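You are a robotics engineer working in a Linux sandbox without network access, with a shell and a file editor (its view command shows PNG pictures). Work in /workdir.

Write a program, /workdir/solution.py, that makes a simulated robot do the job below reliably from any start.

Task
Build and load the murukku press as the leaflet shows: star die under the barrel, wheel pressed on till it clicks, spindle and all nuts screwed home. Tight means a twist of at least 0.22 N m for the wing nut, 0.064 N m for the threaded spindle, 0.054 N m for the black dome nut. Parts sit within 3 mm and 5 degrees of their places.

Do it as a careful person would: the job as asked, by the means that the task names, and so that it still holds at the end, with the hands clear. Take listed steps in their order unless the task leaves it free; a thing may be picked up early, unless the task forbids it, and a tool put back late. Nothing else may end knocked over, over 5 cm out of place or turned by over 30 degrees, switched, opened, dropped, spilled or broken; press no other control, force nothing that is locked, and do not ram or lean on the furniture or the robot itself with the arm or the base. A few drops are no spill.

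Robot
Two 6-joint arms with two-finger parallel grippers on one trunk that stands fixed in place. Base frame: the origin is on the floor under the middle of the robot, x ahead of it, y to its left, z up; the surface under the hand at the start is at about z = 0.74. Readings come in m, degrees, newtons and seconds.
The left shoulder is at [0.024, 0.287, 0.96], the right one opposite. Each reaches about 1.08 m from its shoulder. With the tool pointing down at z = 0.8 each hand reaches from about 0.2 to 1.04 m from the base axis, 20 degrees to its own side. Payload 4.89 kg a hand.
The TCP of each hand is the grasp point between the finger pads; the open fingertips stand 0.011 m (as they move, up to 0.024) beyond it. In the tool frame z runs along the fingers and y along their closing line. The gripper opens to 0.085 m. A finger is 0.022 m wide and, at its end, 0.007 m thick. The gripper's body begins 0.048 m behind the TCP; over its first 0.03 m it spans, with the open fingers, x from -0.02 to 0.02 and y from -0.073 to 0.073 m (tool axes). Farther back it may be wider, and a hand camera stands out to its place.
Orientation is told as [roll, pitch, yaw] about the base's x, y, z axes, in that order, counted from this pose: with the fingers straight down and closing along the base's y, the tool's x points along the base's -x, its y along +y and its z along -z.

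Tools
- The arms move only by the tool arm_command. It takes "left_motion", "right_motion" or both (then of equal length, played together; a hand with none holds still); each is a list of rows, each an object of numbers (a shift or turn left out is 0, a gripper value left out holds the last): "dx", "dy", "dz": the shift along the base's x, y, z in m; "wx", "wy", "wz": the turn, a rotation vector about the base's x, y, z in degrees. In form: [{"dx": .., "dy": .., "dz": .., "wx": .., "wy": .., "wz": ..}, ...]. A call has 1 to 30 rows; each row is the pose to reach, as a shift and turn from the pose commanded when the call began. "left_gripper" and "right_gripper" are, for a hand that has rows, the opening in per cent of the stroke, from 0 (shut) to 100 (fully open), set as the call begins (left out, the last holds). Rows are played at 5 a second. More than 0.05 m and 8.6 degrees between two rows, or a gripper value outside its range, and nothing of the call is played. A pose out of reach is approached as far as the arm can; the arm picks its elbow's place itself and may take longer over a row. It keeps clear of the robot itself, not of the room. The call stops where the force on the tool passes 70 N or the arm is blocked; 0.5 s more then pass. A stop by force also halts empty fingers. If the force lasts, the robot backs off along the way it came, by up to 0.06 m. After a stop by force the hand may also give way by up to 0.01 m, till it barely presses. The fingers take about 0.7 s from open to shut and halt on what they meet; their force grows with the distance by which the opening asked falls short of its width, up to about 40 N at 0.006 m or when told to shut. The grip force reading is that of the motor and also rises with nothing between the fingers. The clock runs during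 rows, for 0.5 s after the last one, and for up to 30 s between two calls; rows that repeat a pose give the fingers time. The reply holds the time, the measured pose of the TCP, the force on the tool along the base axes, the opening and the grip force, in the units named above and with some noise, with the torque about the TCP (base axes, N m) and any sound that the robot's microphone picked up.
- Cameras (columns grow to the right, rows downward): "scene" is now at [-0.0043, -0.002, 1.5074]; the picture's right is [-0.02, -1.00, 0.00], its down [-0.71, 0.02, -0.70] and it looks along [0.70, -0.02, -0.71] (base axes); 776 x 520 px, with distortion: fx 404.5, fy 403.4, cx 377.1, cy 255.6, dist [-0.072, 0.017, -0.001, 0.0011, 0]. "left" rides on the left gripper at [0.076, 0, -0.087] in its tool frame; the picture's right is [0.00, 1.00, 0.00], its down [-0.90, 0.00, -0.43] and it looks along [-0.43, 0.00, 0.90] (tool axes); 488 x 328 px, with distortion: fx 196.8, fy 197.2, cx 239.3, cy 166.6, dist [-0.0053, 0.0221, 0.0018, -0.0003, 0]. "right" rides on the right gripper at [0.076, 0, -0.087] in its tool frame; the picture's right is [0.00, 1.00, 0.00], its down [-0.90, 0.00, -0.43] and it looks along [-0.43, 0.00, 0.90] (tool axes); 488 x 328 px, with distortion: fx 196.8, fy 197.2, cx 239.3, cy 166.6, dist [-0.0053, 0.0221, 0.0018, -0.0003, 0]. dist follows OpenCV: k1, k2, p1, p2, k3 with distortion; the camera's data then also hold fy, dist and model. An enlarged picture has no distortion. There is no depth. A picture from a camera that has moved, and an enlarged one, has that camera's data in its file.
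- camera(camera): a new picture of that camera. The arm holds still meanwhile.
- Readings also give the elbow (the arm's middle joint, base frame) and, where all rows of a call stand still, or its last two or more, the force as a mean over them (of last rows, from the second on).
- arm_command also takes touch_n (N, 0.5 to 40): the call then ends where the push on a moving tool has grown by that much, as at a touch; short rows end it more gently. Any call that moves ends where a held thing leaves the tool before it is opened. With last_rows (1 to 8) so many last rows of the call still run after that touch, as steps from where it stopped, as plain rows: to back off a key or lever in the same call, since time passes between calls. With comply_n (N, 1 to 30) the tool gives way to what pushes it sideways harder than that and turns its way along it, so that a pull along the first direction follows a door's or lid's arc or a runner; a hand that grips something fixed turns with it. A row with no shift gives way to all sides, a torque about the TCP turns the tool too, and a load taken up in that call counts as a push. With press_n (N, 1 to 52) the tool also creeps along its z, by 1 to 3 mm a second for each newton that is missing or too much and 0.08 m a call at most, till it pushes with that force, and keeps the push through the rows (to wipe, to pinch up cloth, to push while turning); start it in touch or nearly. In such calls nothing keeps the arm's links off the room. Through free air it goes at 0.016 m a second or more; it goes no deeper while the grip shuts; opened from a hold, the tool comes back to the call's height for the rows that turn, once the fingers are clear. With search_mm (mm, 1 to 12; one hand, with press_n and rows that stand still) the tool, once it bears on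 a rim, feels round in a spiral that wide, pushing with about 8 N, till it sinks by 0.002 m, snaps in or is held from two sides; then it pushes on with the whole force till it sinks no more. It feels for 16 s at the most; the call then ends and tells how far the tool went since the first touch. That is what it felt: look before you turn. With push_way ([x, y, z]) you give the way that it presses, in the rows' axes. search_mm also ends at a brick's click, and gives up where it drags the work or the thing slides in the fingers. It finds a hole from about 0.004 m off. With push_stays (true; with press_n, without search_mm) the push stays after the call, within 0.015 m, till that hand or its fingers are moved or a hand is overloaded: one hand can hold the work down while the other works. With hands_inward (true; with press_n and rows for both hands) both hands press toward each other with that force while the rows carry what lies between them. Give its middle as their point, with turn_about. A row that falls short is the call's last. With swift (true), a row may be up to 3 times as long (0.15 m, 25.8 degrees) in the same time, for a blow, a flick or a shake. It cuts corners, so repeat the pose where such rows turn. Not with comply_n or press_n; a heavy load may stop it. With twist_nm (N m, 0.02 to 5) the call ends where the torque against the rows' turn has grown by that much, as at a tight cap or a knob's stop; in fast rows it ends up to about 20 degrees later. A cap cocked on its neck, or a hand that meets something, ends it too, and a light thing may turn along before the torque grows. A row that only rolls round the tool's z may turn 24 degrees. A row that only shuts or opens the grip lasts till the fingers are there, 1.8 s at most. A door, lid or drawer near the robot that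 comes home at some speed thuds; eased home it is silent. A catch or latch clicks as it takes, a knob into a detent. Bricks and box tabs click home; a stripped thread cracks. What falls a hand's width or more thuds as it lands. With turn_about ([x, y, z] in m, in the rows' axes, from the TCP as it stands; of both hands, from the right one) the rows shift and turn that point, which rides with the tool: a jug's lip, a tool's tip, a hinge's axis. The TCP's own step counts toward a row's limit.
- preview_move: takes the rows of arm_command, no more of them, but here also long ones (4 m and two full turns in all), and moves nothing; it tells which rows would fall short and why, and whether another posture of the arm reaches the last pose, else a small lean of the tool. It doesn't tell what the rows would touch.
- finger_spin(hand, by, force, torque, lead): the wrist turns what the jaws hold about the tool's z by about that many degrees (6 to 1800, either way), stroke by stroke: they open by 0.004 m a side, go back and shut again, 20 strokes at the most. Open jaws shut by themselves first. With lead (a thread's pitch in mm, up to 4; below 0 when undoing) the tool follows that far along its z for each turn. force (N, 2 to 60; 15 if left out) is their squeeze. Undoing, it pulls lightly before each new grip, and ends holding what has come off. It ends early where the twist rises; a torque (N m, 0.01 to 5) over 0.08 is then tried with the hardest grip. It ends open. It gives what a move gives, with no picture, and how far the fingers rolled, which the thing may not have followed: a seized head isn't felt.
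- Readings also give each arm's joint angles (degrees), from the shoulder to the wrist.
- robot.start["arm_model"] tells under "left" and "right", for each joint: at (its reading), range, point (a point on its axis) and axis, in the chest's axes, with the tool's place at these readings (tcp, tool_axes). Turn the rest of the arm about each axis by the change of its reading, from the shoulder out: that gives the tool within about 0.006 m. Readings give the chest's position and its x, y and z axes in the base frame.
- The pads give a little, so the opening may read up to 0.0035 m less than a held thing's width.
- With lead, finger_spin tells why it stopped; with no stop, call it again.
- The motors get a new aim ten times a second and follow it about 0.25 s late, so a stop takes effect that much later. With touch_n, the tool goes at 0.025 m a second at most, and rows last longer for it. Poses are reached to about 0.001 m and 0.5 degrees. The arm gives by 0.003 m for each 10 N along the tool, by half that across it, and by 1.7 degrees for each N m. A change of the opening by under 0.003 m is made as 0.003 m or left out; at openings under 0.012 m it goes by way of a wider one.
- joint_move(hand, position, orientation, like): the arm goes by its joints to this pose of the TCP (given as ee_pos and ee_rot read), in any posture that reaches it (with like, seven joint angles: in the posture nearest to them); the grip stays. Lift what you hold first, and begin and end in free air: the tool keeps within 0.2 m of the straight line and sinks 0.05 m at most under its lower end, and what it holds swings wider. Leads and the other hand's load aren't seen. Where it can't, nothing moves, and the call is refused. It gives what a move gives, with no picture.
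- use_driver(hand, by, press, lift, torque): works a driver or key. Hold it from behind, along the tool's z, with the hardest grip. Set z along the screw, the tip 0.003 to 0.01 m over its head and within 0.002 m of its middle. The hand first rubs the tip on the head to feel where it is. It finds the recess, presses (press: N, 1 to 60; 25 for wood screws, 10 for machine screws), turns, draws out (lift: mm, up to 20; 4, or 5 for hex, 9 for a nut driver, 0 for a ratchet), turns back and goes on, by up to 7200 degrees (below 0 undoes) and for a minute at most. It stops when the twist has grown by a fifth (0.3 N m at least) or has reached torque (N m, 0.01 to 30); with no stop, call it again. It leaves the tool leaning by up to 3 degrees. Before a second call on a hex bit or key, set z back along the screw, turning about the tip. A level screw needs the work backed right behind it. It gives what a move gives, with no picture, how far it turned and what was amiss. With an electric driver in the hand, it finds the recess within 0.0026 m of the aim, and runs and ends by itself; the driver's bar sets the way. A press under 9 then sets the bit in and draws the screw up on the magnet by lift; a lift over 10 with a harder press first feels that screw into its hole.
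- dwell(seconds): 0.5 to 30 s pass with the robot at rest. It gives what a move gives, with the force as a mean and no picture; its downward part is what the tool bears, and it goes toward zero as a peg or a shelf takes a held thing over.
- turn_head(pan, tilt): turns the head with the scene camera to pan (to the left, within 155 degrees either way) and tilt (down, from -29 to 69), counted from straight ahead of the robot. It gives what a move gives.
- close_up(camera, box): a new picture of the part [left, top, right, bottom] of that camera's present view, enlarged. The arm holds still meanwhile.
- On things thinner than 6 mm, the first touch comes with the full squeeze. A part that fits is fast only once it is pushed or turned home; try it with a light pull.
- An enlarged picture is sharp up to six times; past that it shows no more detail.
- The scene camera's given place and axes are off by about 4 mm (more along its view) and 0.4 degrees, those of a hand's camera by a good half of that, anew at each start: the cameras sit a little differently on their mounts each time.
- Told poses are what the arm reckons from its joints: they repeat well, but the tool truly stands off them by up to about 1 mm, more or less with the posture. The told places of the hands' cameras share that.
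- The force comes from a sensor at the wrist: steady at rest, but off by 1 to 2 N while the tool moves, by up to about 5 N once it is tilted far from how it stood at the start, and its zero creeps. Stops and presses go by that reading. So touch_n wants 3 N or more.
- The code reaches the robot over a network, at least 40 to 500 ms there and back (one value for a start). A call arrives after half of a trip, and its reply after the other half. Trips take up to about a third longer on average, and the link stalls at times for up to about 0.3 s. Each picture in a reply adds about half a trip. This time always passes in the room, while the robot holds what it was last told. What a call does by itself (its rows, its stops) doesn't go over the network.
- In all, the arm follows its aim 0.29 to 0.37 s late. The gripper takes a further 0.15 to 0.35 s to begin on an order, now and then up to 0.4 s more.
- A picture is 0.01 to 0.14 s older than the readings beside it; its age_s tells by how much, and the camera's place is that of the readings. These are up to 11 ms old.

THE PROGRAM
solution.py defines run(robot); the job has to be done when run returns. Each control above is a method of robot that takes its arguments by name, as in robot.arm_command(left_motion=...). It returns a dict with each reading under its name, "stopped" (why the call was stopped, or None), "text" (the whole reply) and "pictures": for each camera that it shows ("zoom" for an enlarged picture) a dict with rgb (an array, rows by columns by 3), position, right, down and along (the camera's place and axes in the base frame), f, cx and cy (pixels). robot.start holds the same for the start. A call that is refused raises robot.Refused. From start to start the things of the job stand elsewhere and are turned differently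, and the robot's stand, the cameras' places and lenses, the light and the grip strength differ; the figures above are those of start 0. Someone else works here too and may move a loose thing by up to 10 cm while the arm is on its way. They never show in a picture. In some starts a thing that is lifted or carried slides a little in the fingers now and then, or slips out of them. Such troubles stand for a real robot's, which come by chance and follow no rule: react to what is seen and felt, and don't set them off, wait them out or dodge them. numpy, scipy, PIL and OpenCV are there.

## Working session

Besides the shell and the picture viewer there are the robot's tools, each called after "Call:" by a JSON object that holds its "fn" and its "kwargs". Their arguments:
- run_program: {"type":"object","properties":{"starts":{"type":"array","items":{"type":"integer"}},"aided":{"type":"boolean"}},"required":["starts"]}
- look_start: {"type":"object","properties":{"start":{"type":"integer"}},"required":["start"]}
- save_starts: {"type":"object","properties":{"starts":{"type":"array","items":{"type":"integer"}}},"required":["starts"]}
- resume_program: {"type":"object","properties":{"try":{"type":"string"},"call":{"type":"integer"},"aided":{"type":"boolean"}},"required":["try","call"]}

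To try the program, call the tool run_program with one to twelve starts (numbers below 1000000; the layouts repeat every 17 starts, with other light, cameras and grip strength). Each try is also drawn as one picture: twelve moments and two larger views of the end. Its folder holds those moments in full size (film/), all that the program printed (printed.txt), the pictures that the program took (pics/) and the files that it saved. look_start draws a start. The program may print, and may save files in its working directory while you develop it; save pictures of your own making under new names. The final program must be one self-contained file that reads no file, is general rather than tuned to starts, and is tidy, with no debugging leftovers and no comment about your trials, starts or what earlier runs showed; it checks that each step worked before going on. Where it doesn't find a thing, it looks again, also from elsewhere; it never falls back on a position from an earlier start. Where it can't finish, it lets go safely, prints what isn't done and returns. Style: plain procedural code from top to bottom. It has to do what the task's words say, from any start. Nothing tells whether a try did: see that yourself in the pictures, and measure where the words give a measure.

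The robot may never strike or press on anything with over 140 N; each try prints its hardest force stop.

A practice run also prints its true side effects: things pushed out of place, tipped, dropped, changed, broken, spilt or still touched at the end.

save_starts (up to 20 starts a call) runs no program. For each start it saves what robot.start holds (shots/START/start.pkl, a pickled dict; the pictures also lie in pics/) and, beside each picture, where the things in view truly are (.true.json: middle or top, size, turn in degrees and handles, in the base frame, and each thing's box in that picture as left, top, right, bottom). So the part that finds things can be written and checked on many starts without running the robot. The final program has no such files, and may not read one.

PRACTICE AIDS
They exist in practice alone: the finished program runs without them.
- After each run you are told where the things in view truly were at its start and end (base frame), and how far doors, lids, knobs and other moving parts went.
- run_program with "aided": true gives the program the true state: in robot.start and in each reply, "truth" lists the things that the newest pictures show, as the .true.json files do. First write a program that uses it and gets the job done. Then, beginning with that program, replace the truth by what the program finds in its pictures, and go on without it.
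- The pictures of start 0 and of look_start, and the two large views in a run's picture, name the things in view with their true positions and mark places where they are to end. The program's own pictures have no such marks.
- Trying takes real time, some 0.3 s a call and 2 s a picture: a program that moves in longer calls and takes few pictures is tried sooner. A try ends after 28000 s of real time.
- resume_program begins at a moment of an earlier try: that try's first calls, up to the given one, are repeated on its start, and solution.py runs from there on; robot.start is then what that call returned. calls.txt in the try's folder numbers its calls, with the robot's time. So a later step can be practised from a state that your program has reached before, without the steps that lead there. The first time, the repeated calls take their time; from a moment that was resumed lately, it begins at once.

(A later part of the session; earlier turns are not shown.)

```bash
cd /workdir && cat src/a_geom.py src/b_shapes.py src/c_parts.py
```

```text
import itertools
from types import SimpleNamespace

import cv2
import numpy as np
from numpy.linalg import inv as inverse
from scipy.spatial import ConvexHull, cKDTree
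from scipy.spatial.transform import Rotation

# ---------------------------------------------------------------- frames

MM = 0.001
X, Y, Z = np.eye(3)
HANDS = ("left", "right")
DOWN = np.diag([-1.0, 1.0, -1.0, 1.0])
MIRROR = np.diag([1.0, -1.0, 1.0, 1.0])


def shift(x=0.0, y=0.0, z=0.0):
    T = np.eye(4)
    T[:3, 3] = x, y, z
    return T


def turn(axis, degrees=1.0):
    T = np.eye(4)
    T[:3, :3] = cv2.Rodrigues(np.radians(degrees) * np.asarray(axis, float))[0]
    return T


def apply(T, points):
    return np.asarray(points) @ T[:3, :3].T + T[:3, 3]


def unit(v):
    return v / np.maximum(np.linalg.norm(v, axis=-1, keepdims=True), 1e-12)


def angle(a, b):
    return np.degrees(np.arctan2(np.linalg.norm(np.cross(a, b)), np.dot(a, b)))


def heading(v):
    return np.degrees(np.arctan2(v[1], v[0]))


def wrap(degrees, period=360):
    return (degrees + period / 2) % period - period / 2


def turn_between(A, B):
    """The rotation vector, in degrees, that turns frame A into frame B."""
    return Rotation.from_matrix(B[:3, :3] @ A[:3, :3].T).as_rotvec(degrees=True)


def turned_about(T, point, axis, degrees=1.0):
    return shift(*point) @ turn(axis, degrees) @ shift(*-np.asarray(point)) @ T


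def moved_to(T, point):
    return shift(*(np.asarray(point) - T[:3, 3])) @ T


def aligned(T, old, new):
    """T, turned about its origin by the least turn that takes direction old to new."""
    axis = np.cross(old, new)
    if np.linalg.norm(axis) < 1e-9:
        axis = np.cross(old, [0.6, 0.48, 0.64])
    return turned_about(T, T[:3, 3], unit(axis), angle(old, new))


# ---------------------------------------------------------------- arms

SHOULDER = np.array([0.06, -0.42, 0.96])
UPPER_ARM, FOREARM, WRIST_SIDE, WRIST_AHEAD, TOOL_LENGTH = 0.425, 0.392, 0.134, 0.1, 0.242
JOINT_LOW = np.array([-100, -60, 9, -30, 15, -171])
JOINT_HIGH = np.array([100, 108, 158, 240, 165, 171])


def sided(hand, T):
    """The left arm is the right one's mirror image."""
    return MIRROR @ T @ MIRROR if hand == "left" else T


def arm_frames(hand, q):
    """Frames at shoulder, elbow, first wrist joint, wrist centre and TCP."""
    shoulder = shift(*SHOULDER) @ turn(Z, q[0]) @ turn(Y, q[1])
    elbow = shoulder @ shift(z=UPPER_ARM) @ turn(Y, q[2])
    wrist = elbow @ shift(z=FOREARM) @ turn(Y, -q[3])
    centre = wrist @ shift(WRIST_AHEAD, WRIST_SIDE) @ turn(X, 90 - q[4])
    tcp = centre @ turn(Z, -q[5]) @ DOWN @ shift(z=TOOL_LENGTH)
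    return [sided(hand, T) for T in (shoulder, elbow, wrist, centre, tcp)]


def joints_for(hand, tool, leeway=0):
    """Joint angles for a tool pose with the elbow up, or None if it is out of reach."""
    T = sided(hand, tool)
    w = T[:3, 3] - TOOL_LENGTH * T[:3, 2] - SHOULDER
    radius = np.hypot(w[0], w[1])
    if radius < 0.25:
        return None
    q1 = heading(w) - np.degrees(np.arcsin(WRIST_SIDE / radius))
    plane = turn(Z, -q1)[:3, :3]
    w, R = plane @ w, plane @ T[:3, :3]
    pitch = np.arctan2(-R[0, 2], -R[2, 2])
    ahead, up = w[0] - WRIST_AHEAD * np.cos(pitch), w[2] + WRIST_AHEAD * np.sin(pitch)
    cosine = (ahead ** 2 + up ** 2 - UPPER_ARM ** 2 - FOREARM ** 2) / (2 * UPPER_ARM * FOREARM)
    if abs(cosine) > 1:
        return None
    q3 = np.arccos(cosine)
    q2 = np.arctan2(ahead, up) - np.arctan2(FOREARM * np.sin(q3), UPPER_ARM + FOREARM * cosine)
    rest = turn(Y, -np.degrees(pitch))[:3, :3] @ R @ DOWN[:3, :3]
    q5 = np.pi / 2 - np.arctan2(-rest[1, 2], rest[2, 2])
    q6 = np.arctan2(rest[0, 1], rest[0, 0])
    q = np.r_[q1, np.degrees([q2, q3, q2 + q3 - pitch, q5, q6])]
    return q if np.all(q > JOINT_LOW - leeway) and np.all(q < JOINT_HIGH + leeway) else None


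# ---------------------------------------------------------------- shapes (given in mm)

def circle(radius, z, count, x=0.0, y=0.0):
    a = np.linspace(0, 2 * np.pi, count, endpoint=False)
    return np.c_[x + radius * np.cos(a), y + radius * np.sin(a), np.full(count, z)]


def ring(inner, outer, low, high, x=0.0, y=0.0, top=None):
    """A tube along z; top is its outer radius at the upper end if it tapers."""
    top = outer if top is None else top
    rims = {(outer, low), (top, high), (inner, low), (inner, high)}
    return {"ring": MM * np.array([x, y, inner, outer, top, low, high]),
            "circles": [MM * np.array([x, y, r, z]) for r, z in sorted(rims) if r > 0], "lines": [], "bore": MM * inner,
            "loops": [MM * circle(r, z, 12 + 2 * int(outer), x, y) for r, z in ((outer, low), (top, high))]}


def prism(outline, low, high, pose=np.eye(4), corners=True):
    """A convex outline, counter-clockwise, raised from low to high."""
    under, over = (MM * np.c_[outline, np.full(len(outline), z)] for z in (low, high))
    normals = np.r_[unit(np.cross(np.roll(under, -1, 0) - under, Z)), [-Z, Z]] @ pose[:3, :3].T
    under, over = apply(pose, under), apply(pose, over)
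    lines = [(loop[i - 1], loop[i]) for loop in (under, over) for i in range(len(loop))]
    return {"normals": normals, "offsets": np.sum(normals * np.r_[under, under[:1], over[:1]], 1),
            "circles": [], "lines": lines + (list(zip(under, over)) if corners else []), "bore": 0,
            "loops": [under, over]}


def box(x0, x1, y0, y1, z0, z1, pose=np.eye(4)):
    return prism([(x0, y0), (x1, y0), (x1, y1), (x0, y1)], z0, z1, pose)


def rounded(x, y, radius):
    """The outline of a rectangle with round corners."""
    arcs = np.radians([90 * corner + a for corner in range(4) for a in (0, 30, 60, 90)])
    signs = np.repeat([(1, 1), (-1, 1), (-1, -1), (1, -1)], 4, 0)
    return signs * (x - radius, y - radius) + radius * np.c_[np.cos(arcs), np.sin(arcs)]


def unseen(solid):
    """The solid as an obstacle only, with no edges to look for."""
    return {key: value for key, value in solid.items() if key != "ring"} | {"circles": [], "lines": []}


def marks(circles=(), lines=()):
    """Edges on a face: circles as (x, y, radius, z), lines as pairs of points."""
    return {"circles": [MM * np.array(c) for c in circles], "lines": [MM * np.array(ends) for ends in lines]}


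def smooth(shape):
    """A convex shape with rounded edges, of which only the outline shows."""
    return [solid | {"smooth": True} for solid in shape]


def between(a, b, step):
    """Points from a to b; both may be lists of points."""
    return np.linspace(a, b, int(np.max(np.linalg.norm(b - a, axis=-1)) / step) + 2)


def surface(shape, step):
    """Points all over the outside of the shape."""
    points = []
    for solid in shape:
        if "loops" in solid:
            loops = np.array(solid["loops"])
            sides = [between(loops[:, i - 1], loops[:, i], step)[1:] for i in range(loops.shape[1])]
            under, over = np.concatenate(sides).swapaxes(0, 1)
            points += [between(under, over, step)] + [
                between(loop, loop.mean(0) + solid["bore"] * unit(loop - loop.mean(0)), step) for loop in (under, over)]
    points = np.concatenate([patch.reshape(-1, 3) for patch in points])
    return points[np.unique(np.round(points / (0.8 * step)), axis=0, return_index=True)[1]]


def hidden(shape, points, eye):
    """Which of the points the shape hides from the eye."""
    ray = eye - points
    ray[np.abs(ray) < 1e-9] = 1e-9
    out = np.zeros(len(points), bool)
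    skin = 0.15 * MM
    for solid in shape:
        if "ring" in solid:
            x, y, inner, outer, top, low, high = solid["ring"]
            ends = (np.array([[low + skin], [high - skin]]) - points[:, 2]) / ray[:, 2]
            flat = points[:, :2] - (x, y)
            a, b, c = np.sum(ray[:, :2] ** 2, 1), np.sum(flat * ray[:, :2], 1), np.sum(flat ** 2, 1)
            wall, bore = (np.sqrt(np.maximum(b * b - a * (c - r * r), 0))
                          for r in (min(outer, top) - skin, inner + skin))
            enter = np.maximum(np.maximum(ends.min(0), (-b - wall) / a), 0)
            leave = np.minimum(ends.max(0), (-b + wall) / a)
            out |= (enter < leave) & ~((inner > 0) & (enter >= (-b - bore) / a) & (leave <= (-b + bore) / a))
        elif "normals" in solid:
            slope = ray @ solid["normals"].T + 1e-12
            cross = (solid["offsets"] - skin - points @ solid["normals"].T) / slope
            enter = np.maximum(np.where(slope < 0, cross, 0).max(1), 0)
            out |= enter < np.where(slope > 0, cross, 1).min(1)
    return out


def limbs(solid, eye):
    """The two straight outlines of a ring as the eye sees it."""
    x, y, _, outer, top, low, high = solid["ring"]
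    to_eye = eye - (x, y, low)
    facing = (outer + (top - outer) * to_eye[2] / (high - low)) / max(np.hypot(*to_eye[:2]), 1e-9)
    angles = np.arctan2(to_eye[1], to_eye[0]) + np.arccos(np.clip(facing, -1, 1)) * np.array([-1, 1])
    return [[(x + r * np.cos(a), y + r * np.sin(a), z) for r, z in ((outer, low), (top, high))]
            for a in angles if abs(facing) < 0.95]


def edge_points(shape, eye, step):
    """Points and directions along the edges and outlines of the shape that the eye sees."""
    points, ways = [], []
    for solid in shape:
        for x, y, radius, z in solid["circles"]:
            points.append(circle(radius, z, int(2 * np.pi * radius / step) + 1, x, y))
            ways.append(np.cross(Z, points[-1] - (x, y, z)) / radius)
        for a, b in np.array(solid["lines"] + (limbs(solid, eye) if "ring" in solid else [])):
            count = int(np.linalg.norm(b - a) / step + 0.6)
            points.append(a + np.outer((np.arange(count) + 0.5) / max(count, 1), b - a))
            ways.append(np.tile(unit(b - a), (count, 1)))
    points, ways = np.concatenate(points), np.concatenate(ways)
    seen = ~hidden(shape, points, eye)
    return points[seen], ways[seen]


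# ---------------------------------------------------------------- the kit (mm; origin under the base's middle)

SIDES = (1, -1)
STUD_Y, SIDE_RING_Y, PLATE_TOP, DECK_TOP, STUD_TOP = 58, 115.5, 7.9, 52, 160.2
BASE = [box(-55.3, 55.3, -150.7, 150.7, 0, PLATE_TOP), box(-36, 36, -72, 72, 41.5, DECK_TOP),
        box(-36, 36, 54, 72, PLATE_TOP, 41.5), box(-36, 36, -72, -54, PLATE_TOP, 41.5),
        box(50.4, 56.4, -39.5, 39.5, PLATE_TOP, 18.8), ring(29.65, 33, DECK_TOP, 55.7),
        marks([(0, 0, 20.6, DECK_TOP)]),
        *[ring(29, 32.8, PLATE_TOP, 11, y=side * SIDE_RING_Y) for side in SIDES],
        *[ring(0, 3.8, DECK_TOP, STUD_TOP, y=side * STUD_Y) for side in SIDES]]

BOARD_LOW, BOARD_HIGH, BOARD_THICKNESS = MM * np.array([-228, -427]), MM * np.array([105, 427]), 12 * MM
AREA_LOW, AREA_HIGH = MM * np.array([-250, -540]), MM * np.array([260, 540])
TABLE_HEIGHT = 0.74
TUBE_TOP, TUBE_AT = 29, (60, -365)
TUBE = [ring(6.3, 13, 0, TUBE_TOP)]
HOLDERS = [ring(6.3, 13, 0, TUBE_TOP, *TUBE_AT),
           *[ring(0, 3, 0, 8, x, y) for x, y in ((-104, -198), (-104, -272), (-180, -268))],
           *[ring(0, 6, 0, 10, -20, y) for y in (-210, -265)], *[ring(0, 3, 0, 20, 60, y) for y in (-210, -265)],
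           *[box(-62, -18, y - 4, y + 4, 0, 10) for y in (257, 333)]]
LEAFLET, LEAFLET_ROOM = [box(0, 1, -214, 214, 0, 306)], [box(-10, 10, -250, 250, -15, 325)]

DIE = [ring(25.7, 27.95, 1.3, 12), ring(0, 25, 1.3, 3)]
WING = [(7.5, 2.6), (15.9, 7.1), (18.25, 16.6), (17.1, 18.9), (12.8, 19.7), (10.6, 18.9), (7, 12)]
PAN_RIM = np.c_[rounded(49.7, 51.6, 9), np.full(16, 12.6)]


def kind(shape, colour, grips, count=1, spin=0, rests=(0, 90, 180), homes=(), fill=0.9, ridged=False, give=0, clear=0.45,
         either_way=False):
    """A kind of part, standing on its origin as it does in the press.

    A grip is (point between the pads, width, how far the fingertips reach past it, closing directions).
    spin is the turn after which the part looks the same (0: round), rests are the tilts it can lie at,
    and homes the places of its holders on the board."""
    cloud, sparse = (np.r_[points, points[points[:, 2] < points[:, 2].min() + 1e-6] * (0.95, 0.95, 0)]
                     for points in (surface(shape, 2 * MM), surface(shape, 4 * MM)))
    hull = ConvexHull(np.concatenate([loop for solid in shape for loop in solid.get("loops", ())] + [cloud[cloud[:, 2] == 0]]))
    return SimpleNamespace(shape=shape, colour=colour, grips=grips, count=count, spin=spin, rests=rests, homes=homes,
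                           lying=next((tilt for tilt in rests if 80 < tilt < 120), None),
                           fill=fill, ridged=ridged, clear=clear, either_way=either_way, give=give * MM, cloud=cloud, faces=hull.equations,
                           sparse=np.r_[sparse, hull.points[hull.vertices]],
                           middle=(cloud.min(0) + cloud.max(0)) / 2, radius=np.ptp(cloud, axis=0).max() / 2)


ALL_ROUND = range(0, 360, 15)
KINDS = {
    "catch pan": kind([marks(lines=list(zip(PAN_RIM, np.roll(PAN_RIM, 1, 0)))), box(-58, -50.2, -16, 16, 9.6, 30),
                       unseen(prism(rounded(49, 51, 9), 0, 12))], "steel",
                      [((-54, 0, 23), 8, 7.5, (90, 270))], spin=360, rests=(0,)),
    "steel die": kind(DIE, "steel", [((0, 0, 9), 56, 4, ALL_ROUND)], count=2, rests=(0,)),
    "star die": kind(DIE, "brass", [((0, 0, 9), 56, 4, ALL_ROUND)], rests=(0,), fill=0.7),
    "barrel": kind([ring(22.2, 24.55, 1.2, 62), ring(21.45, 23.35, 0, 61.4)], "brass",
                   [((0, 0, z), 49, 10, ALL_ROUND) for z in (50, 36, 20)], rests=(0, 90), fill=0.6),
    "dough": kind(smooth([ring(0, 17.4, 0, 2.8, top=19.5), ring(0, 19.5, 2.8, 33.2),
                          ring(0, 19.5, 33.2, 36, top=17.4)]), "dough", [((0, 0, 26), 39, 7, ALL_ROUND)],
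                  rests=(0, 90), fill=0.75, give=6.5, clear=0.4, either_way=True),
    "piston": kind([ring(0, 21.2, 1.5, 10), ring(0, 9, 10, 36)], "steel", [((0, 0, 31), 18, 4.5, ALL_ROUND)],
                   rests=(0, 115, 180)),
    "sleeve": kind([ring(4.5, 7.95, 0.8, 84)], "steel", [((0, 0, z), 16, 9, ALL_ROUND) for z in (72, 52)], count=2,
                   rests=(0, 90), homes=[(60, -210, 0), (60, -265, 0)], fill=0.5, either_way=True),
    "bridge": kind([box(-15, 15, -72.8, 72.8, 0, 12), ring(6.1, 13.5, 12, 22),
                    marks([(0, side * STUD_Y, 4.3, 12) for side in SIDES])], "green",
                   [((0, 0, 7), 30, 5, (90, 270)), ((0, 0, 18), 27, 4, ALL_ROUND)], spin=180, rests=(0,),
                   homes=[(-40, 295, 10)]),
    "washer": kind([ring(4.8, 9.95, 0.4, 2.4)], "steel", [((0, 0, 1.2), 20, bite, ALL_ROUND) for bite in (3, -0.7)],
                   count=2, rests=(0,),
                   homes=[(-20, -210, 10), (-20, -265, 10)], either_way=True),
    "wing nut": kind([ring(4.4, 8.3, 0, 12), *[prism(WING, -1.7, 1.7, turn(Z, a) @ turn(X, 90), False)
                                               for a in (0, 180)]], "brass",
                     [((0, 0, 6), 16.5, 3.5, (0, 180)), ((0, 0, 15.5), 36.5, 4.5, (90, 270))], count=2, spin=180,
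                     fill=0.55),
    "spindle": kind([ring(0, 4.3, 1.2, 59), ring(0, 12.4, 59, 71.5), ring(0, 4.2, 71.5, 89), ring(0, 2.5, 89, 97),
                     unseen(ring(0, 5, 1.2, 59))], "steel", [((0, 0, 65.3), 25.5, 5, ALL_ROUND)],
                    rests=(69, 76, 83, 90, 97, 104), fill=0.75, ridged=True, clear=0.3),
    "wheel": kind([ring(30.8, 38.9, 1.3, 8), ring(5.1, 11, 1.3, 18),
                   *[box(10, 32, -4.1, 4.1, 2.4, 7, turn(Z, a)) for a in (0, 120, 240)]], "red",
                  [((0, 0, 13.5), 22, 3.5, ALL_ROUND)], spin=120, rests=(0, 165), fill=0.55),
    "dome nut": kind([ring(0, 10.9, 0.6, 12.6), ring(0, 10.9, 12.6, 17.1, top=7), marks([(0, 0, 4.5, 0.6)])], "black",
                     [((0, 0, z), 22, 4.5, ALL_ROUND) for z in (7.5, 4.5)], fill=0.45),
}


# ---------------------------------------------------------------- the gripper (mm, tool frame)

STROKE = 85.3 * MM
CAMERA = shift(0.0755, 0, -0.0874) @ turn(Y, -25.48) @ turn(Z, 90)
PAD_EDGES = [marks(lines=[line for s in SIDES for line in (
    ((11, s * 43.85, -26.4), (11, s * 43.85, 5)), ((11, s * 48.94, -26.4), (11, s * 48.94, 5)),
    ((11, s * 43.85, -26.4), (11, s * 48.94, -26.4)), ((-11, s * 42.48, -20.4), (-11, s * 42.48, 5)),
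    ((-5, s * 42.48, 11), (5, s * 42.48, 11)), ((10.04, s * 43.85, 8.85), (10.04, s * 48.94, 8.85)))])]
FINGER = [prism(rounded(11, 18.75, 5.5) - (0, 18.75), -6.4, 0, turn(X, 90)), box(-8, 8, 0, 12.5, -45, -6.5),
          box(-14, 14, -2, 33, -62, -44)]
BODY = [box(-20, 20, -76, 76, -95, -48), ring(0, 38, -170, -95), box(-56, -32, -15, 15, -125, -82),
        box(62, 98, -15, 15, -118, -81), box(35, 70, -15, 15, -128, -100)]
FINGER_POINTS = np.r_[surface(FINGER[:2], 3.5 * MM), surface(FINGER[2:], 7 * MM)]
BODY_POINTS = surface(BODY, 12 * MM)


def fingertip(width):
    """How far the fingertips stand beyond the TCP at this opening."""
    return MM * (np.sqrt(57.15 ** 2 - (width / MM / 2 - 4.9) ** 2) - 31.9)


def finger_frames(width):
    return [turn(Z, a) @ shift(0, width / 2, fingertip(width)) for a in (0, 180)]
```

```bash
cd /workdir && cat src/d_fit.py src/e_find.py
```

```text
# ---------------------------------------------------------------- fitting shapes to pictures

def make_view(picture, lens=np.eye(4), blocks=()):
    """A picture with its camera frame; blocks are (shape, pose) pairs that stand in the way."""
    eye = np.eye(4)
    axes = np.array([picture[k] for k in ("right", "down", "along")]).T
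    eye[:3, :3], eye[:3, 3] = Rotation.from_matrix(axes).as_matrix(), picture["position"]
    rgb = np.asarray(picture["rgb"])
    return {"rgb": rgb, "tone": np.log(cv2.GaussianBlur(rgb.astype(np.float32), (0, 0), 0.8) + 20),
            "eye": eye @ lens, "f": picture["f"], "centre": np.array([picture["cx"], picture["cy"]]),
            "blocks": list(blocks)}


def project(view, points):
    local = apply(inverse(view["eye"]), points)
    return view["centre"] + view["f"] * local[..., :2] / np.maximum(local[..., 2:], 1e-3)


def rays(view, pixels):
    flat = (np.asarray(pixels, float) - view["centre"]) / view["f"]
    return unit(np.concatenate([flat, np.ones_like(flat[..., :1])], -1)) @ view["eye"][:3, :3].T


def at_height(view, pixels, z):
    way = rays(view, pixels)
    return view["eye"][:3, 3] + way * (z - view["eye"][2, 3]) / way[..., 2:]


def sample(image, pixels):
    pixels = pixels.astype(np.float32)
    return cv2.remap(image, pixels[..., 0], pixels[..., 1], cv2.INTER_LINEAR, borderMode=cv2.BORDER_REPLICATE)


def pixel_size(view, point):
    return np.linalg.norm(point - view["eye"][:3, 3]) / view["f"]


def outline_in(view, shape, pose, spacing):
    """The shape's visible edge points (in its own frame), their pixels and the pixels' normals."""
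    eye = view["eye"][:3, 3]
    points, ways = edge_points(shape, apply(inverse(pose), eye), spacing * pixel_size(view, pose[:3, 3]))
    world = apply(pose, points)
    pixels = project(view, world)
    along = unit(project(view, apply(pose, points + 1e-4 * ways)) - pixels)
    keep = np.all((pixels > 3) & (pixels < np.array(view["rgb"].shape[1::-1]) - 4), 1)
    if "smooth" in shape[0] and keep.any():
        rim = ConvexHull(pixels, qhull_options="QJ").equations
        keep &= np.max(pixels @ rim[:, :2].T + rim[:, 2], 1) > -0.5
    for other, place in view["blocks"]:
        keep &= ~hidden(other, apply(inverse(place), world), apply(inverse(place), eye))
    return points[keep], pixels[keep], along[keep, ::-1] * (1, -1)


def nearest_edges(view, pixels, normals, reach):
    """For each pixel, the distance along its normal to the likeliest edge, and how clear that is."""
    steps = np.arange(-np.ceil(reach) - 2, np.ceil(reach) + 2.1, 0.5)
    line = pixels[:, None] + steps[:, None] * normals[:, None]
    side = normals[:, None, ::-1] * (1, -1)
    tone = sum(sample(view["tone"], line + k * side) for k in (-2, 0, 2)) / 3
    slope = np.linalg.norm(tone[:, 2:] - tone[:, :-2], axis=2)
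    before, here, after = slope[:, :-2], slope[:, 1:-1], slope[:, 2:]
    where = steps[2:-2] + 0.25 * (before - after) / np.minimum(before - 2 * here + after, -1e-6)
    clear = here ** 2 / (here ** 2 + 0.06 ** 2) * (here >= before) * (here > after)
    best = np.argmax(clear * np.exp(-np.minimum(0.5 * (where / (0.6 * reach)) ** 2, 30)), 1)
    rows = np.arange(len(pixels))
    return np.clip(where[rows, best], -2 * reach, 2 * reach), clear[rows, best]


def nudge(x):
    """A small shift (mm) and turn (degrees) as a frame."""
    return shift(*MM * x[:3]) @ turn(x[3:6])


def refine(scenes, spread, reaches=(8, 6, 4, 3, 2, 2), spacing=6):
    """Fits the parameters x, expected within spread of zero, so that the (view, shape, pose) triples
    of scenes(x) lie on the pictures' edges. Gives x and the share of the edges found in each view."""
    spread = np.asarray(spread, float)
    x = np.zeros(len(spread))
    for reach in reaches:
        A, b, shares = np.diag(1 / spread ** 2), -x / spread ** 2, []
        varied = [scenes(x + 0.01 * e) for e in np.eye(len(x))]
        for i, (view, shape, pose) in enumerate(scenes(x)):
            points, pixels, normals = outline_in(view, shape, pose, spacing)
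            if len(points) < 8:
                shares.append(0.0)
                continue
            miss, clear = nearest_edges(view, pixels, normals, reach)
            J = np.array([np.sum((project(v[i][0], apply(v[i][2], points)) - pixels) * normals, 1) / 0.01
                          for v in varied]).T
            weight = clear / (1 + (miss / (0.5 * reach)) ** 2) ** 2 * spacing / (6 * reach ** 2)
            A += J.T @ (J * weight[:, None])
            b += J.T @ (weight * miss)
            shares.append(float(np.mean(clear * np.exp(-0.5 * (miss / 1.5) ** 2))))
        x = x + np.linalg.solve(A, b)
    return x, np.array(shares)


def fit_pose(views, shape, guess, spread, frame=None, reaches=(8, 6, 4, 3, 2, 2)):
    """The shape's pose near the guess; spread is the doubt along and about the axes of the frame
    (given on the shape), else of the room. The shape may swell a little, so that its size in a
    picture doesn't count for too much."""
    points = edge_points(shape, Z, 5 * MM)[0]
    middle, size = points.mean(0), np.ptp(points, axis=0).max()
    at = shift(*apply(guess, middle)) if frame is None else guess @ frame
    rest = inverse(at) @ guess

    def scenes(x):
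        swell = shift(*middle) @ np.diag([1 + x[6] * MM / size] * 3 + [1]) @ shift(*-middle)
        return [(view, shape, at @ nudge(x) @ rest @ swell) for view in views]

    return at @ nudge(refine(scenes, [*spread, 0.25], reaches)[0]) @ rest


def edge_field(view, scale):
    """The picture's edges, shrunk by scale, as two channels: cosine and sine of twice their angle."""
    tone = cv2.resize(view["tone"], None, fx=1 / scale, fy=1 / scale, interpolation=cv2.INTER_AREA)
    gx, gy = (cv2.Sobel(tone, cv2.CV_32F, *order, scale=0.25) for order in ((1, 0), (0, 1)))
    xx, yy, xy = np.sum(gx * gx, 2), np.sum(gy * gy, 2), np.sum(gx * gy, 2)
    return cv2.GaussianBlur(np.dstack([xx - yy, 2 * xy]) / (xx + yy + 0.15 ** 2)[..., None], (0, 0), 0.7)


def best_shifts(views, shape, guesses, offsets, grain):
    """For each guess, the offset at which its edges agree best with the pictures: (score, pose), best first."""
    scores = np.zeros((len(guesses), len(offsets)))
    for view in views:
        scale = max(grain / pixel_size(view, guesses[0][:3, 3]), 1.0)
        span = int(1.3 * np.linalg.norm(offsets, axis=1).max() / grain) + 1
        field = np.pad(edge_field(view, scale), ((span + 1,) * 2, (span + 1,) * 2, (0, 0)))
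        windows = np.lib.stride_tricks.sliding_window_view(field, (2 * span + 1,) * 2, (0, 1))
        for score, guess in zip(scores, guesses):
            points, pixels, n = outline_in(view, shape, guess, 2.5 * scale)
            if len(points):
                middle = apply(guess, points.mean(0))
                moves = np.round((project(view, middle + offsets) - project(view, middle)) / scale).astype(int)
                across, down = span + np.clip(moves, -span, span).T
                u, v = ((pixels + 0.5) / scale + 1).astype(int).T
                wanted = np.c_[n[:, 0] ** 2 - n[:, 1] ** 2, 2 * n[:, 0] * n[:, 1]].astype(np.float32)
                score += np.einsum("ij,ijkl->kl", wanted, windows[v, u])[down, across] - 0.15 * len(n)
    found = [(score.max(), shift(*offsets[score.argmax()]) @ guess) for score, guess in zip(scores, guesses)]
    return sorted(found, key=lambda pair: -pair[0])


def grid(x, y, z, step):
    """Offsets (given in mm) that fill a box round zero."""
    sides = [step * np.arange(-round(half / step), round(half / step) + 1) for half in (x, y, z)]
    return MM * np.array(list(itertools.product(*sides)))


def agreement(views, shape, pose):
    """The length of edge (mm) that the pictures confirm, less a part of what they don't, and its share."""
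    found = total = 0.0
    for view in views:
        points, pixels, normals = outline_in(view, shape, pose, 4)
        if len(points):
            miss, clear = nearest_edges(view, pixels, normals, 2)
            length = 4 * pixel_size(view, pose[:3, 3]) / MM
            found += length * np.sum(clear * np.exp(-0.5 * (miss / 1.2) ** 2))
            total += length * len(points)
    return found - 0.4 * total, found / max(total, 1e-9)


def locate(views, shape, guesses, offsets, grain=MM, tries=5, spread=(3, 3, 3, 8, 8, 8), frame=None):
    """The pose, out of the guesses shifted by the offsets and refined, that fits best: (pose, score, share)."""
    coarse = min(max(2.5 * grain / pixel_size(views[0], guesses[0][:3, 3]), 3), 12)
    reaches = np.geomspace(coarse, 2, 7)
    starts = []
    for _, guess in best_shifts(views, shape, guesses, offsets, grain):
        if len(starts) < 2 or all(np.linalg.norm(turn_between(guess, other)) > 14 for other in starts):
            starts.append(guess)
        if len(starts) == tries:
            break
    poses = [fit_pose(views, shape, guess, spread, frame, reaches) for guess in starts]
    return max(((pose, *agreement(views, shape, pose)) for pose in poses), key=lambda result: result[1])


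# ---------------------------------------------------------------- finding the parts in pictures

# Colours as log(red / green), log(blue / green) and log(brightness), each relative to the mat's.
COLOURS = {"mat": [(0, 0, 0), (0, 0, -0.35), (0, 0, 0.5)], "wood": [(0.14, -0.57, 0.25), (0.14, -0.55, -0.3)],
           "green": [(-0.66, -0.57, 0.2), (-0.6, -0.55, -0.5)], "red": [(0.8, -0.36, -0.4), (1.1, -0.3, -1.2)],
           "steel": [(-0.15, -0.28, 0.3), (-0.15, -0.28, 1.0)], "black": [(-0.13, -0.22, -0.8), (-0.1, -0.2, -1.5)],
           "brass": [(0.1, -1.1, 0.5), (0.3, -1.05, -0.6), (-0.1, -0.9, 1.1)], "dough": [(0.02, -0.68, 0.85)]}
MAT_HUE = np.array([0.17, 0.25])
LIFT = 35 * MM


def colour_mask(view, colour):
    if "colours" not in view:
        tone = np.log(cv2.GaussianBlur(view["rgb"].astype(np.float32), (0, 0), 1) + 4)
        hues = np.dstack([tone[..., 0] - tone[..., 1], tone[..., 2] - tone[..., 1], tone[..., 1]])
        mat = np.linalg.norm(hues[..., :2] - MAT_HUE, axis=2) < 0.15
        hues -= np.median(hues[mat], 0) if mat.mean() > 0.05 else np.r_[MAT_HUE, np.median(hues[..., 2]) - 0.25]
        far = [np.min([np.sum(((hues - np.float32(tint)) * np.float32((1.4, 1, 0.3))) ** 2, 2) for tint in tints], 0)
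               for tints in COLOURS.values()]
        view["colours"] = np.argmin(far, 0)
    return view["colours"] == list(COLOURS).index(colour)


def in_picture(view, point, border=0.0):
    pixel = project(view, point)
    return bool(np.all(pixel > border) and np.all(pixel < np.array(view["rgb"].shape[1::-1]) - 1 - border))


def covered(view, blocks):
    """The pixels that these (shape, pose) pairs take up."""
    mask = np.zeros(view["rgb"].shape[:2], np.uint8)
    for shape, pose in blocks:
        for solid in shape:
            if "loops" in solid:
                local = apply(inverse(view["eye"]) @ pose, np.concatenate(solid["loops"]))
                if local[:, 2].min() > 0.01:
                    corners = view["centre"] + view["f"] * local[:, :2] / local[:, 2:]
                    cv2.fillConvexPoly(mask, cv2.convexHull(np.round(corners).astype(np.int32)), 1)
    return mask


def disc(view, point, size):
    across = int(size / pixel_size(view, point)) | 1
    return cv2.getStructuringElement(cv2.MORPH_ELLIPSE, (across, across))


def colour_share(views, part, pose):
    """How much of the part's outline is filled with its colour."""
    masks = [(covered(view, [(part.shape, pose)]) > covered(view, view["blocks"]), colour_mask(view, part.colour))
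             for view in views]
    return sum(np.sum(inside & right) for inside, right in masks) / (sum(np.sum(inside) for inside, _ in masks) + 1)


def prepared(views, part, point):
    """Shiny ridges are smoothed over, so that only the outline of a ridged part is left."""
    if not part.ridged:
        return views
    return [view | {"tone": cv2.GaussianBlur(cv2.morphologyEx(view["tone"], cv2.MORPH_CLOSE, disc(view, point, 5 * MM)),
                                             (0, 0), 1)} for view in views]


def on_board(cell, points, border=0.0):
    flat = apply(inverse(cell.base), points)[..., :2]
    return np.all((flat > BOARD_LOW + border) & (flat < BOARD_HIGH - border), -1)


def ground(cell, points):
    return cell.base[2, 3] - BOARD_THICKNESS * ~on_board(cell, points)


def resting(cell, part, point, rotation):
    """The part, so turned, with its middle over the point and its lowest spot on the ground."""
    pose = shift(*point) @ rotation @ shift(*-part.middle)
    points = apply(pose, part.sparse)
    return shift(z=np.max(ground(cell, points) - points[:, 2])) @ pose


def resting_poses(cell, part, point, step):
    """The ways in which the part may lie at this point: flat, or leaning over the board's edge."""
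    outs = [out for out in np.array([X, -X, Y, -Y]) @ cell.base[:3, :3].T
            if on_board(cell, point - part.radius * out) and not on_board(cell, point + 12 * MM * out)]
    poses = []
    for tilt in part.rests:
        for yaw in range(0, 360 if tilt % 180 else part.spin or 1, step):
            rotation = turn(Z, yaw) @ turn(X, tilt)
            poses.append(resting(cell, part, point, rotation))
            for out in outs:
                beyond = next(spot for spot in point + MM * np.outer(range(0, 20, 2), out)
                              if not on_board(cell, spot - 3 * MM * out))
                leaning = [resting(cell, part, beyond, turn(np.cross(Z, out), lean) @ rotation) for lean in range(6, 30, 2)]
                poses.append(min(leaning, key=lambda pose: apply(pose, part.middle)[2]))
    return poses


def tumbled_poses(cell, part, point):
    """The part at this point, turned every way."""
    step = np.clip(np.degrees(3.5 * MM / part.radius), 8, 20)
    return [resting(cell, part, point, turn(Z, yaw) @ turn(X, tilt) @ turn(Z, roll))
            for tilt in np.arange(step / 2, 180, step) for roll in np.arange(0, part.spin or 1, 30)
            for yaw in np.arange(0, 360, step / np.sin(np.radians(tilt)))]


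def settled(cell, part, pose):
    """The pose with the small errors in its height and slope taken out; None unless it lies on level ground."""
    facing = -part.faces[:, :3] @ pose[2, :3]
    foot = part.faces[np.argmax(facing / -(part.faces @ np.r_[part.middle, 1])), :3]
    down, middle = pose[:3, :3] @ foot, apply(pose, part.middle)
    level = resting(cell, part, middle, aligned(moved_to(pose, (0, 0, 0)), down, -Z))
    points = apply(level, part.sparse)
    feet = points[points[:, 2] < points[:, 2].min() + 0.5 * MM]
    near = angle(down, -Z) < 5 and np.linalg.norm(apply(level, part.middle) - middle) < 3 * MM
    return level if near and np.all(feet[:, 2] - ground(cell, feet) < MM) else None


def flipped(part, pose):
    return pose @ turned_about(np.eye(4), part.middle, X, 180)


def blobs(cell, view, colour):
    """Patches of this colour that nothing known explains: (point, area in square mm)."""
    centre = at_height(view, np.array(view["rgb"].shape[1::-1]) / 2, cell.base[2, 3])
    known = view["blocks"] + scenery(cell) + [(LEAFLET_ROOM, cell.leaflet @ shift(-10 * MM))]
    mask = colour_mask(view, colour) > cv2.dilate(covered(view, known), disc(view, centre, 9 * MM))
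    mask = cv2.morphologyEx(mask.astype(np.uint8), cv2.MORPH_CLOSE, disc(view, centre, 4 * MM))
    flat = apply(inverse(cell.base), at_height(view, np.c_[columns, rows], cell.base[2, 3] + 5 * MM))[:, :2]
    mask[rows, columns] = np.all((flat > AREA_LOW) & (flat < AREA_HIGH), 1)
    mask = cv2.morphologyEx(mask, cv2.MORPH_OPEN, disc(view, centre, 3 * MM))
    _, _, stats, middles = cv2.connectedComponentsWithStats(mask)
    points = at_height(view, middles[1:], cell.base[2, 3] + 10 * MM)
    return [(point, area * (pixel_size(view, point) / MM) ** 2) for point, area in zip(points, stats[1:, 4])]


def scenery(cell, without=None):
    """All that is known to stand on the table, as (shape, pose) pairs."""
    return [(BASE, cell.base), (HOLDERS, cell.base), (LEAFLET, cell.leaflet)] + [
        (KINDS[thing.name].shape, thing.pose) for thing in cell.things if thing is not without]


def candidates(cell, views, name):
    """Fits of the part at all the unexplained patches of its colour: (quality, pose), best first."""
    part = KINDS[name]
    size = np.prod(np.sort(np.ptp(part.cloud, axis=0))[1:]) / MM ** 2
    patches = sorted((patch for view in views for patch in blobs(cell, view, part.colour)), key=lambda p: -p[1])
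    tried, found = [], []
    for point, area in patches:
        seeing = [view for view in views if in_picture(view, point, 5)]
        if area < 0.08 * size or not seeing or any(np.linalg.norm(point - other) < 12 * MM for other in tried):
            continue
        tried.append(point)
        doubt = np.clip(max(0.8 * part.radius / MM, 0.6 * np.sqrt(area)), 14, 36)
        pose, _, share = locate(prepared(seeing, part, point), part.shape, resting_poses(cell, part, point, 15),
                                grid(doubt, doubt, 3, 1.5), 1.3 * MM, 3, (3, 3, 1.5, 6, 6, 6))
        found.append((share * min(colour_share(seeing, part, pose) / part.fill, 1), pose))
    return sorted(found, key=lambda pair: -pair[0])


def middle_of(thing):
    return apply(thing.pose, KINDS[thing.name].middle)


def missing(cell, name):
    return KINDS[name].count - sum(thing.name == name for thing in cell.things)


def add_thing(cell, thing):
    """Notes a part if one of its kind is missing, no other is in its place and it wasn't sought there in vain."""
    taken = [middle_of(other) for other in cell.things] + [point for name, point in cell.mistaken if name == thing.name]
    if missing(cell, thing.name) and all(np.linalg.norm(point - middle_of(thing)) > 14 * MM for point in taken):
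        cell.things.append(thing)


def spot_parts(cell, views):
    """Finds the loose parts in the pictures: on their holders, then anywhere. For those that don't show
    clearly, what was known before counts for more than a faint likeness."""
    def loose(name, pose):
        return SimpleNamespace(name=name, pose=pose, fitted=False, placed=False, lift=LIFT)

    before, faint = [thing for thing in cell.things if not thing.fitted], []
    cell.things = [thing for thing in cell.things if thing.fitted]
    for name, part in KINDS.items():
        for home in (cell.base @ shift(*MM * np.array(home)) for home in part.homes):
            seeing = [view for view in views if in_picture(view, apply(home, part.middle), 10)]
            if seeing and missing(cell, name):
                pose, _, share = locate(seeing, part.shape, [home], grid(3, 3, 0, 1), spread=(2, 2, 1, 1, 1, 2))
                if share > 0.45:
                    add_thing(cell, loose(name, pose))
    for name in sorted(KINDS, key=lambda name: -KINDS[name].radius * (0.8 if name == "barrel" else 1)):
        for quality, pose in candidates(cell, views, name) if missing(cell, name) else ():
            if quality > 0.42:
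                add_thing(cell, loose(name, pose))
            elif quality > 0.15:
                faint.append((quality, loose(name, pose)))
    for thing in before + [thing for _, thing in sorted(faint, key=lambda pair: -pair[0])]:
        add_thing(cell, thing)
```

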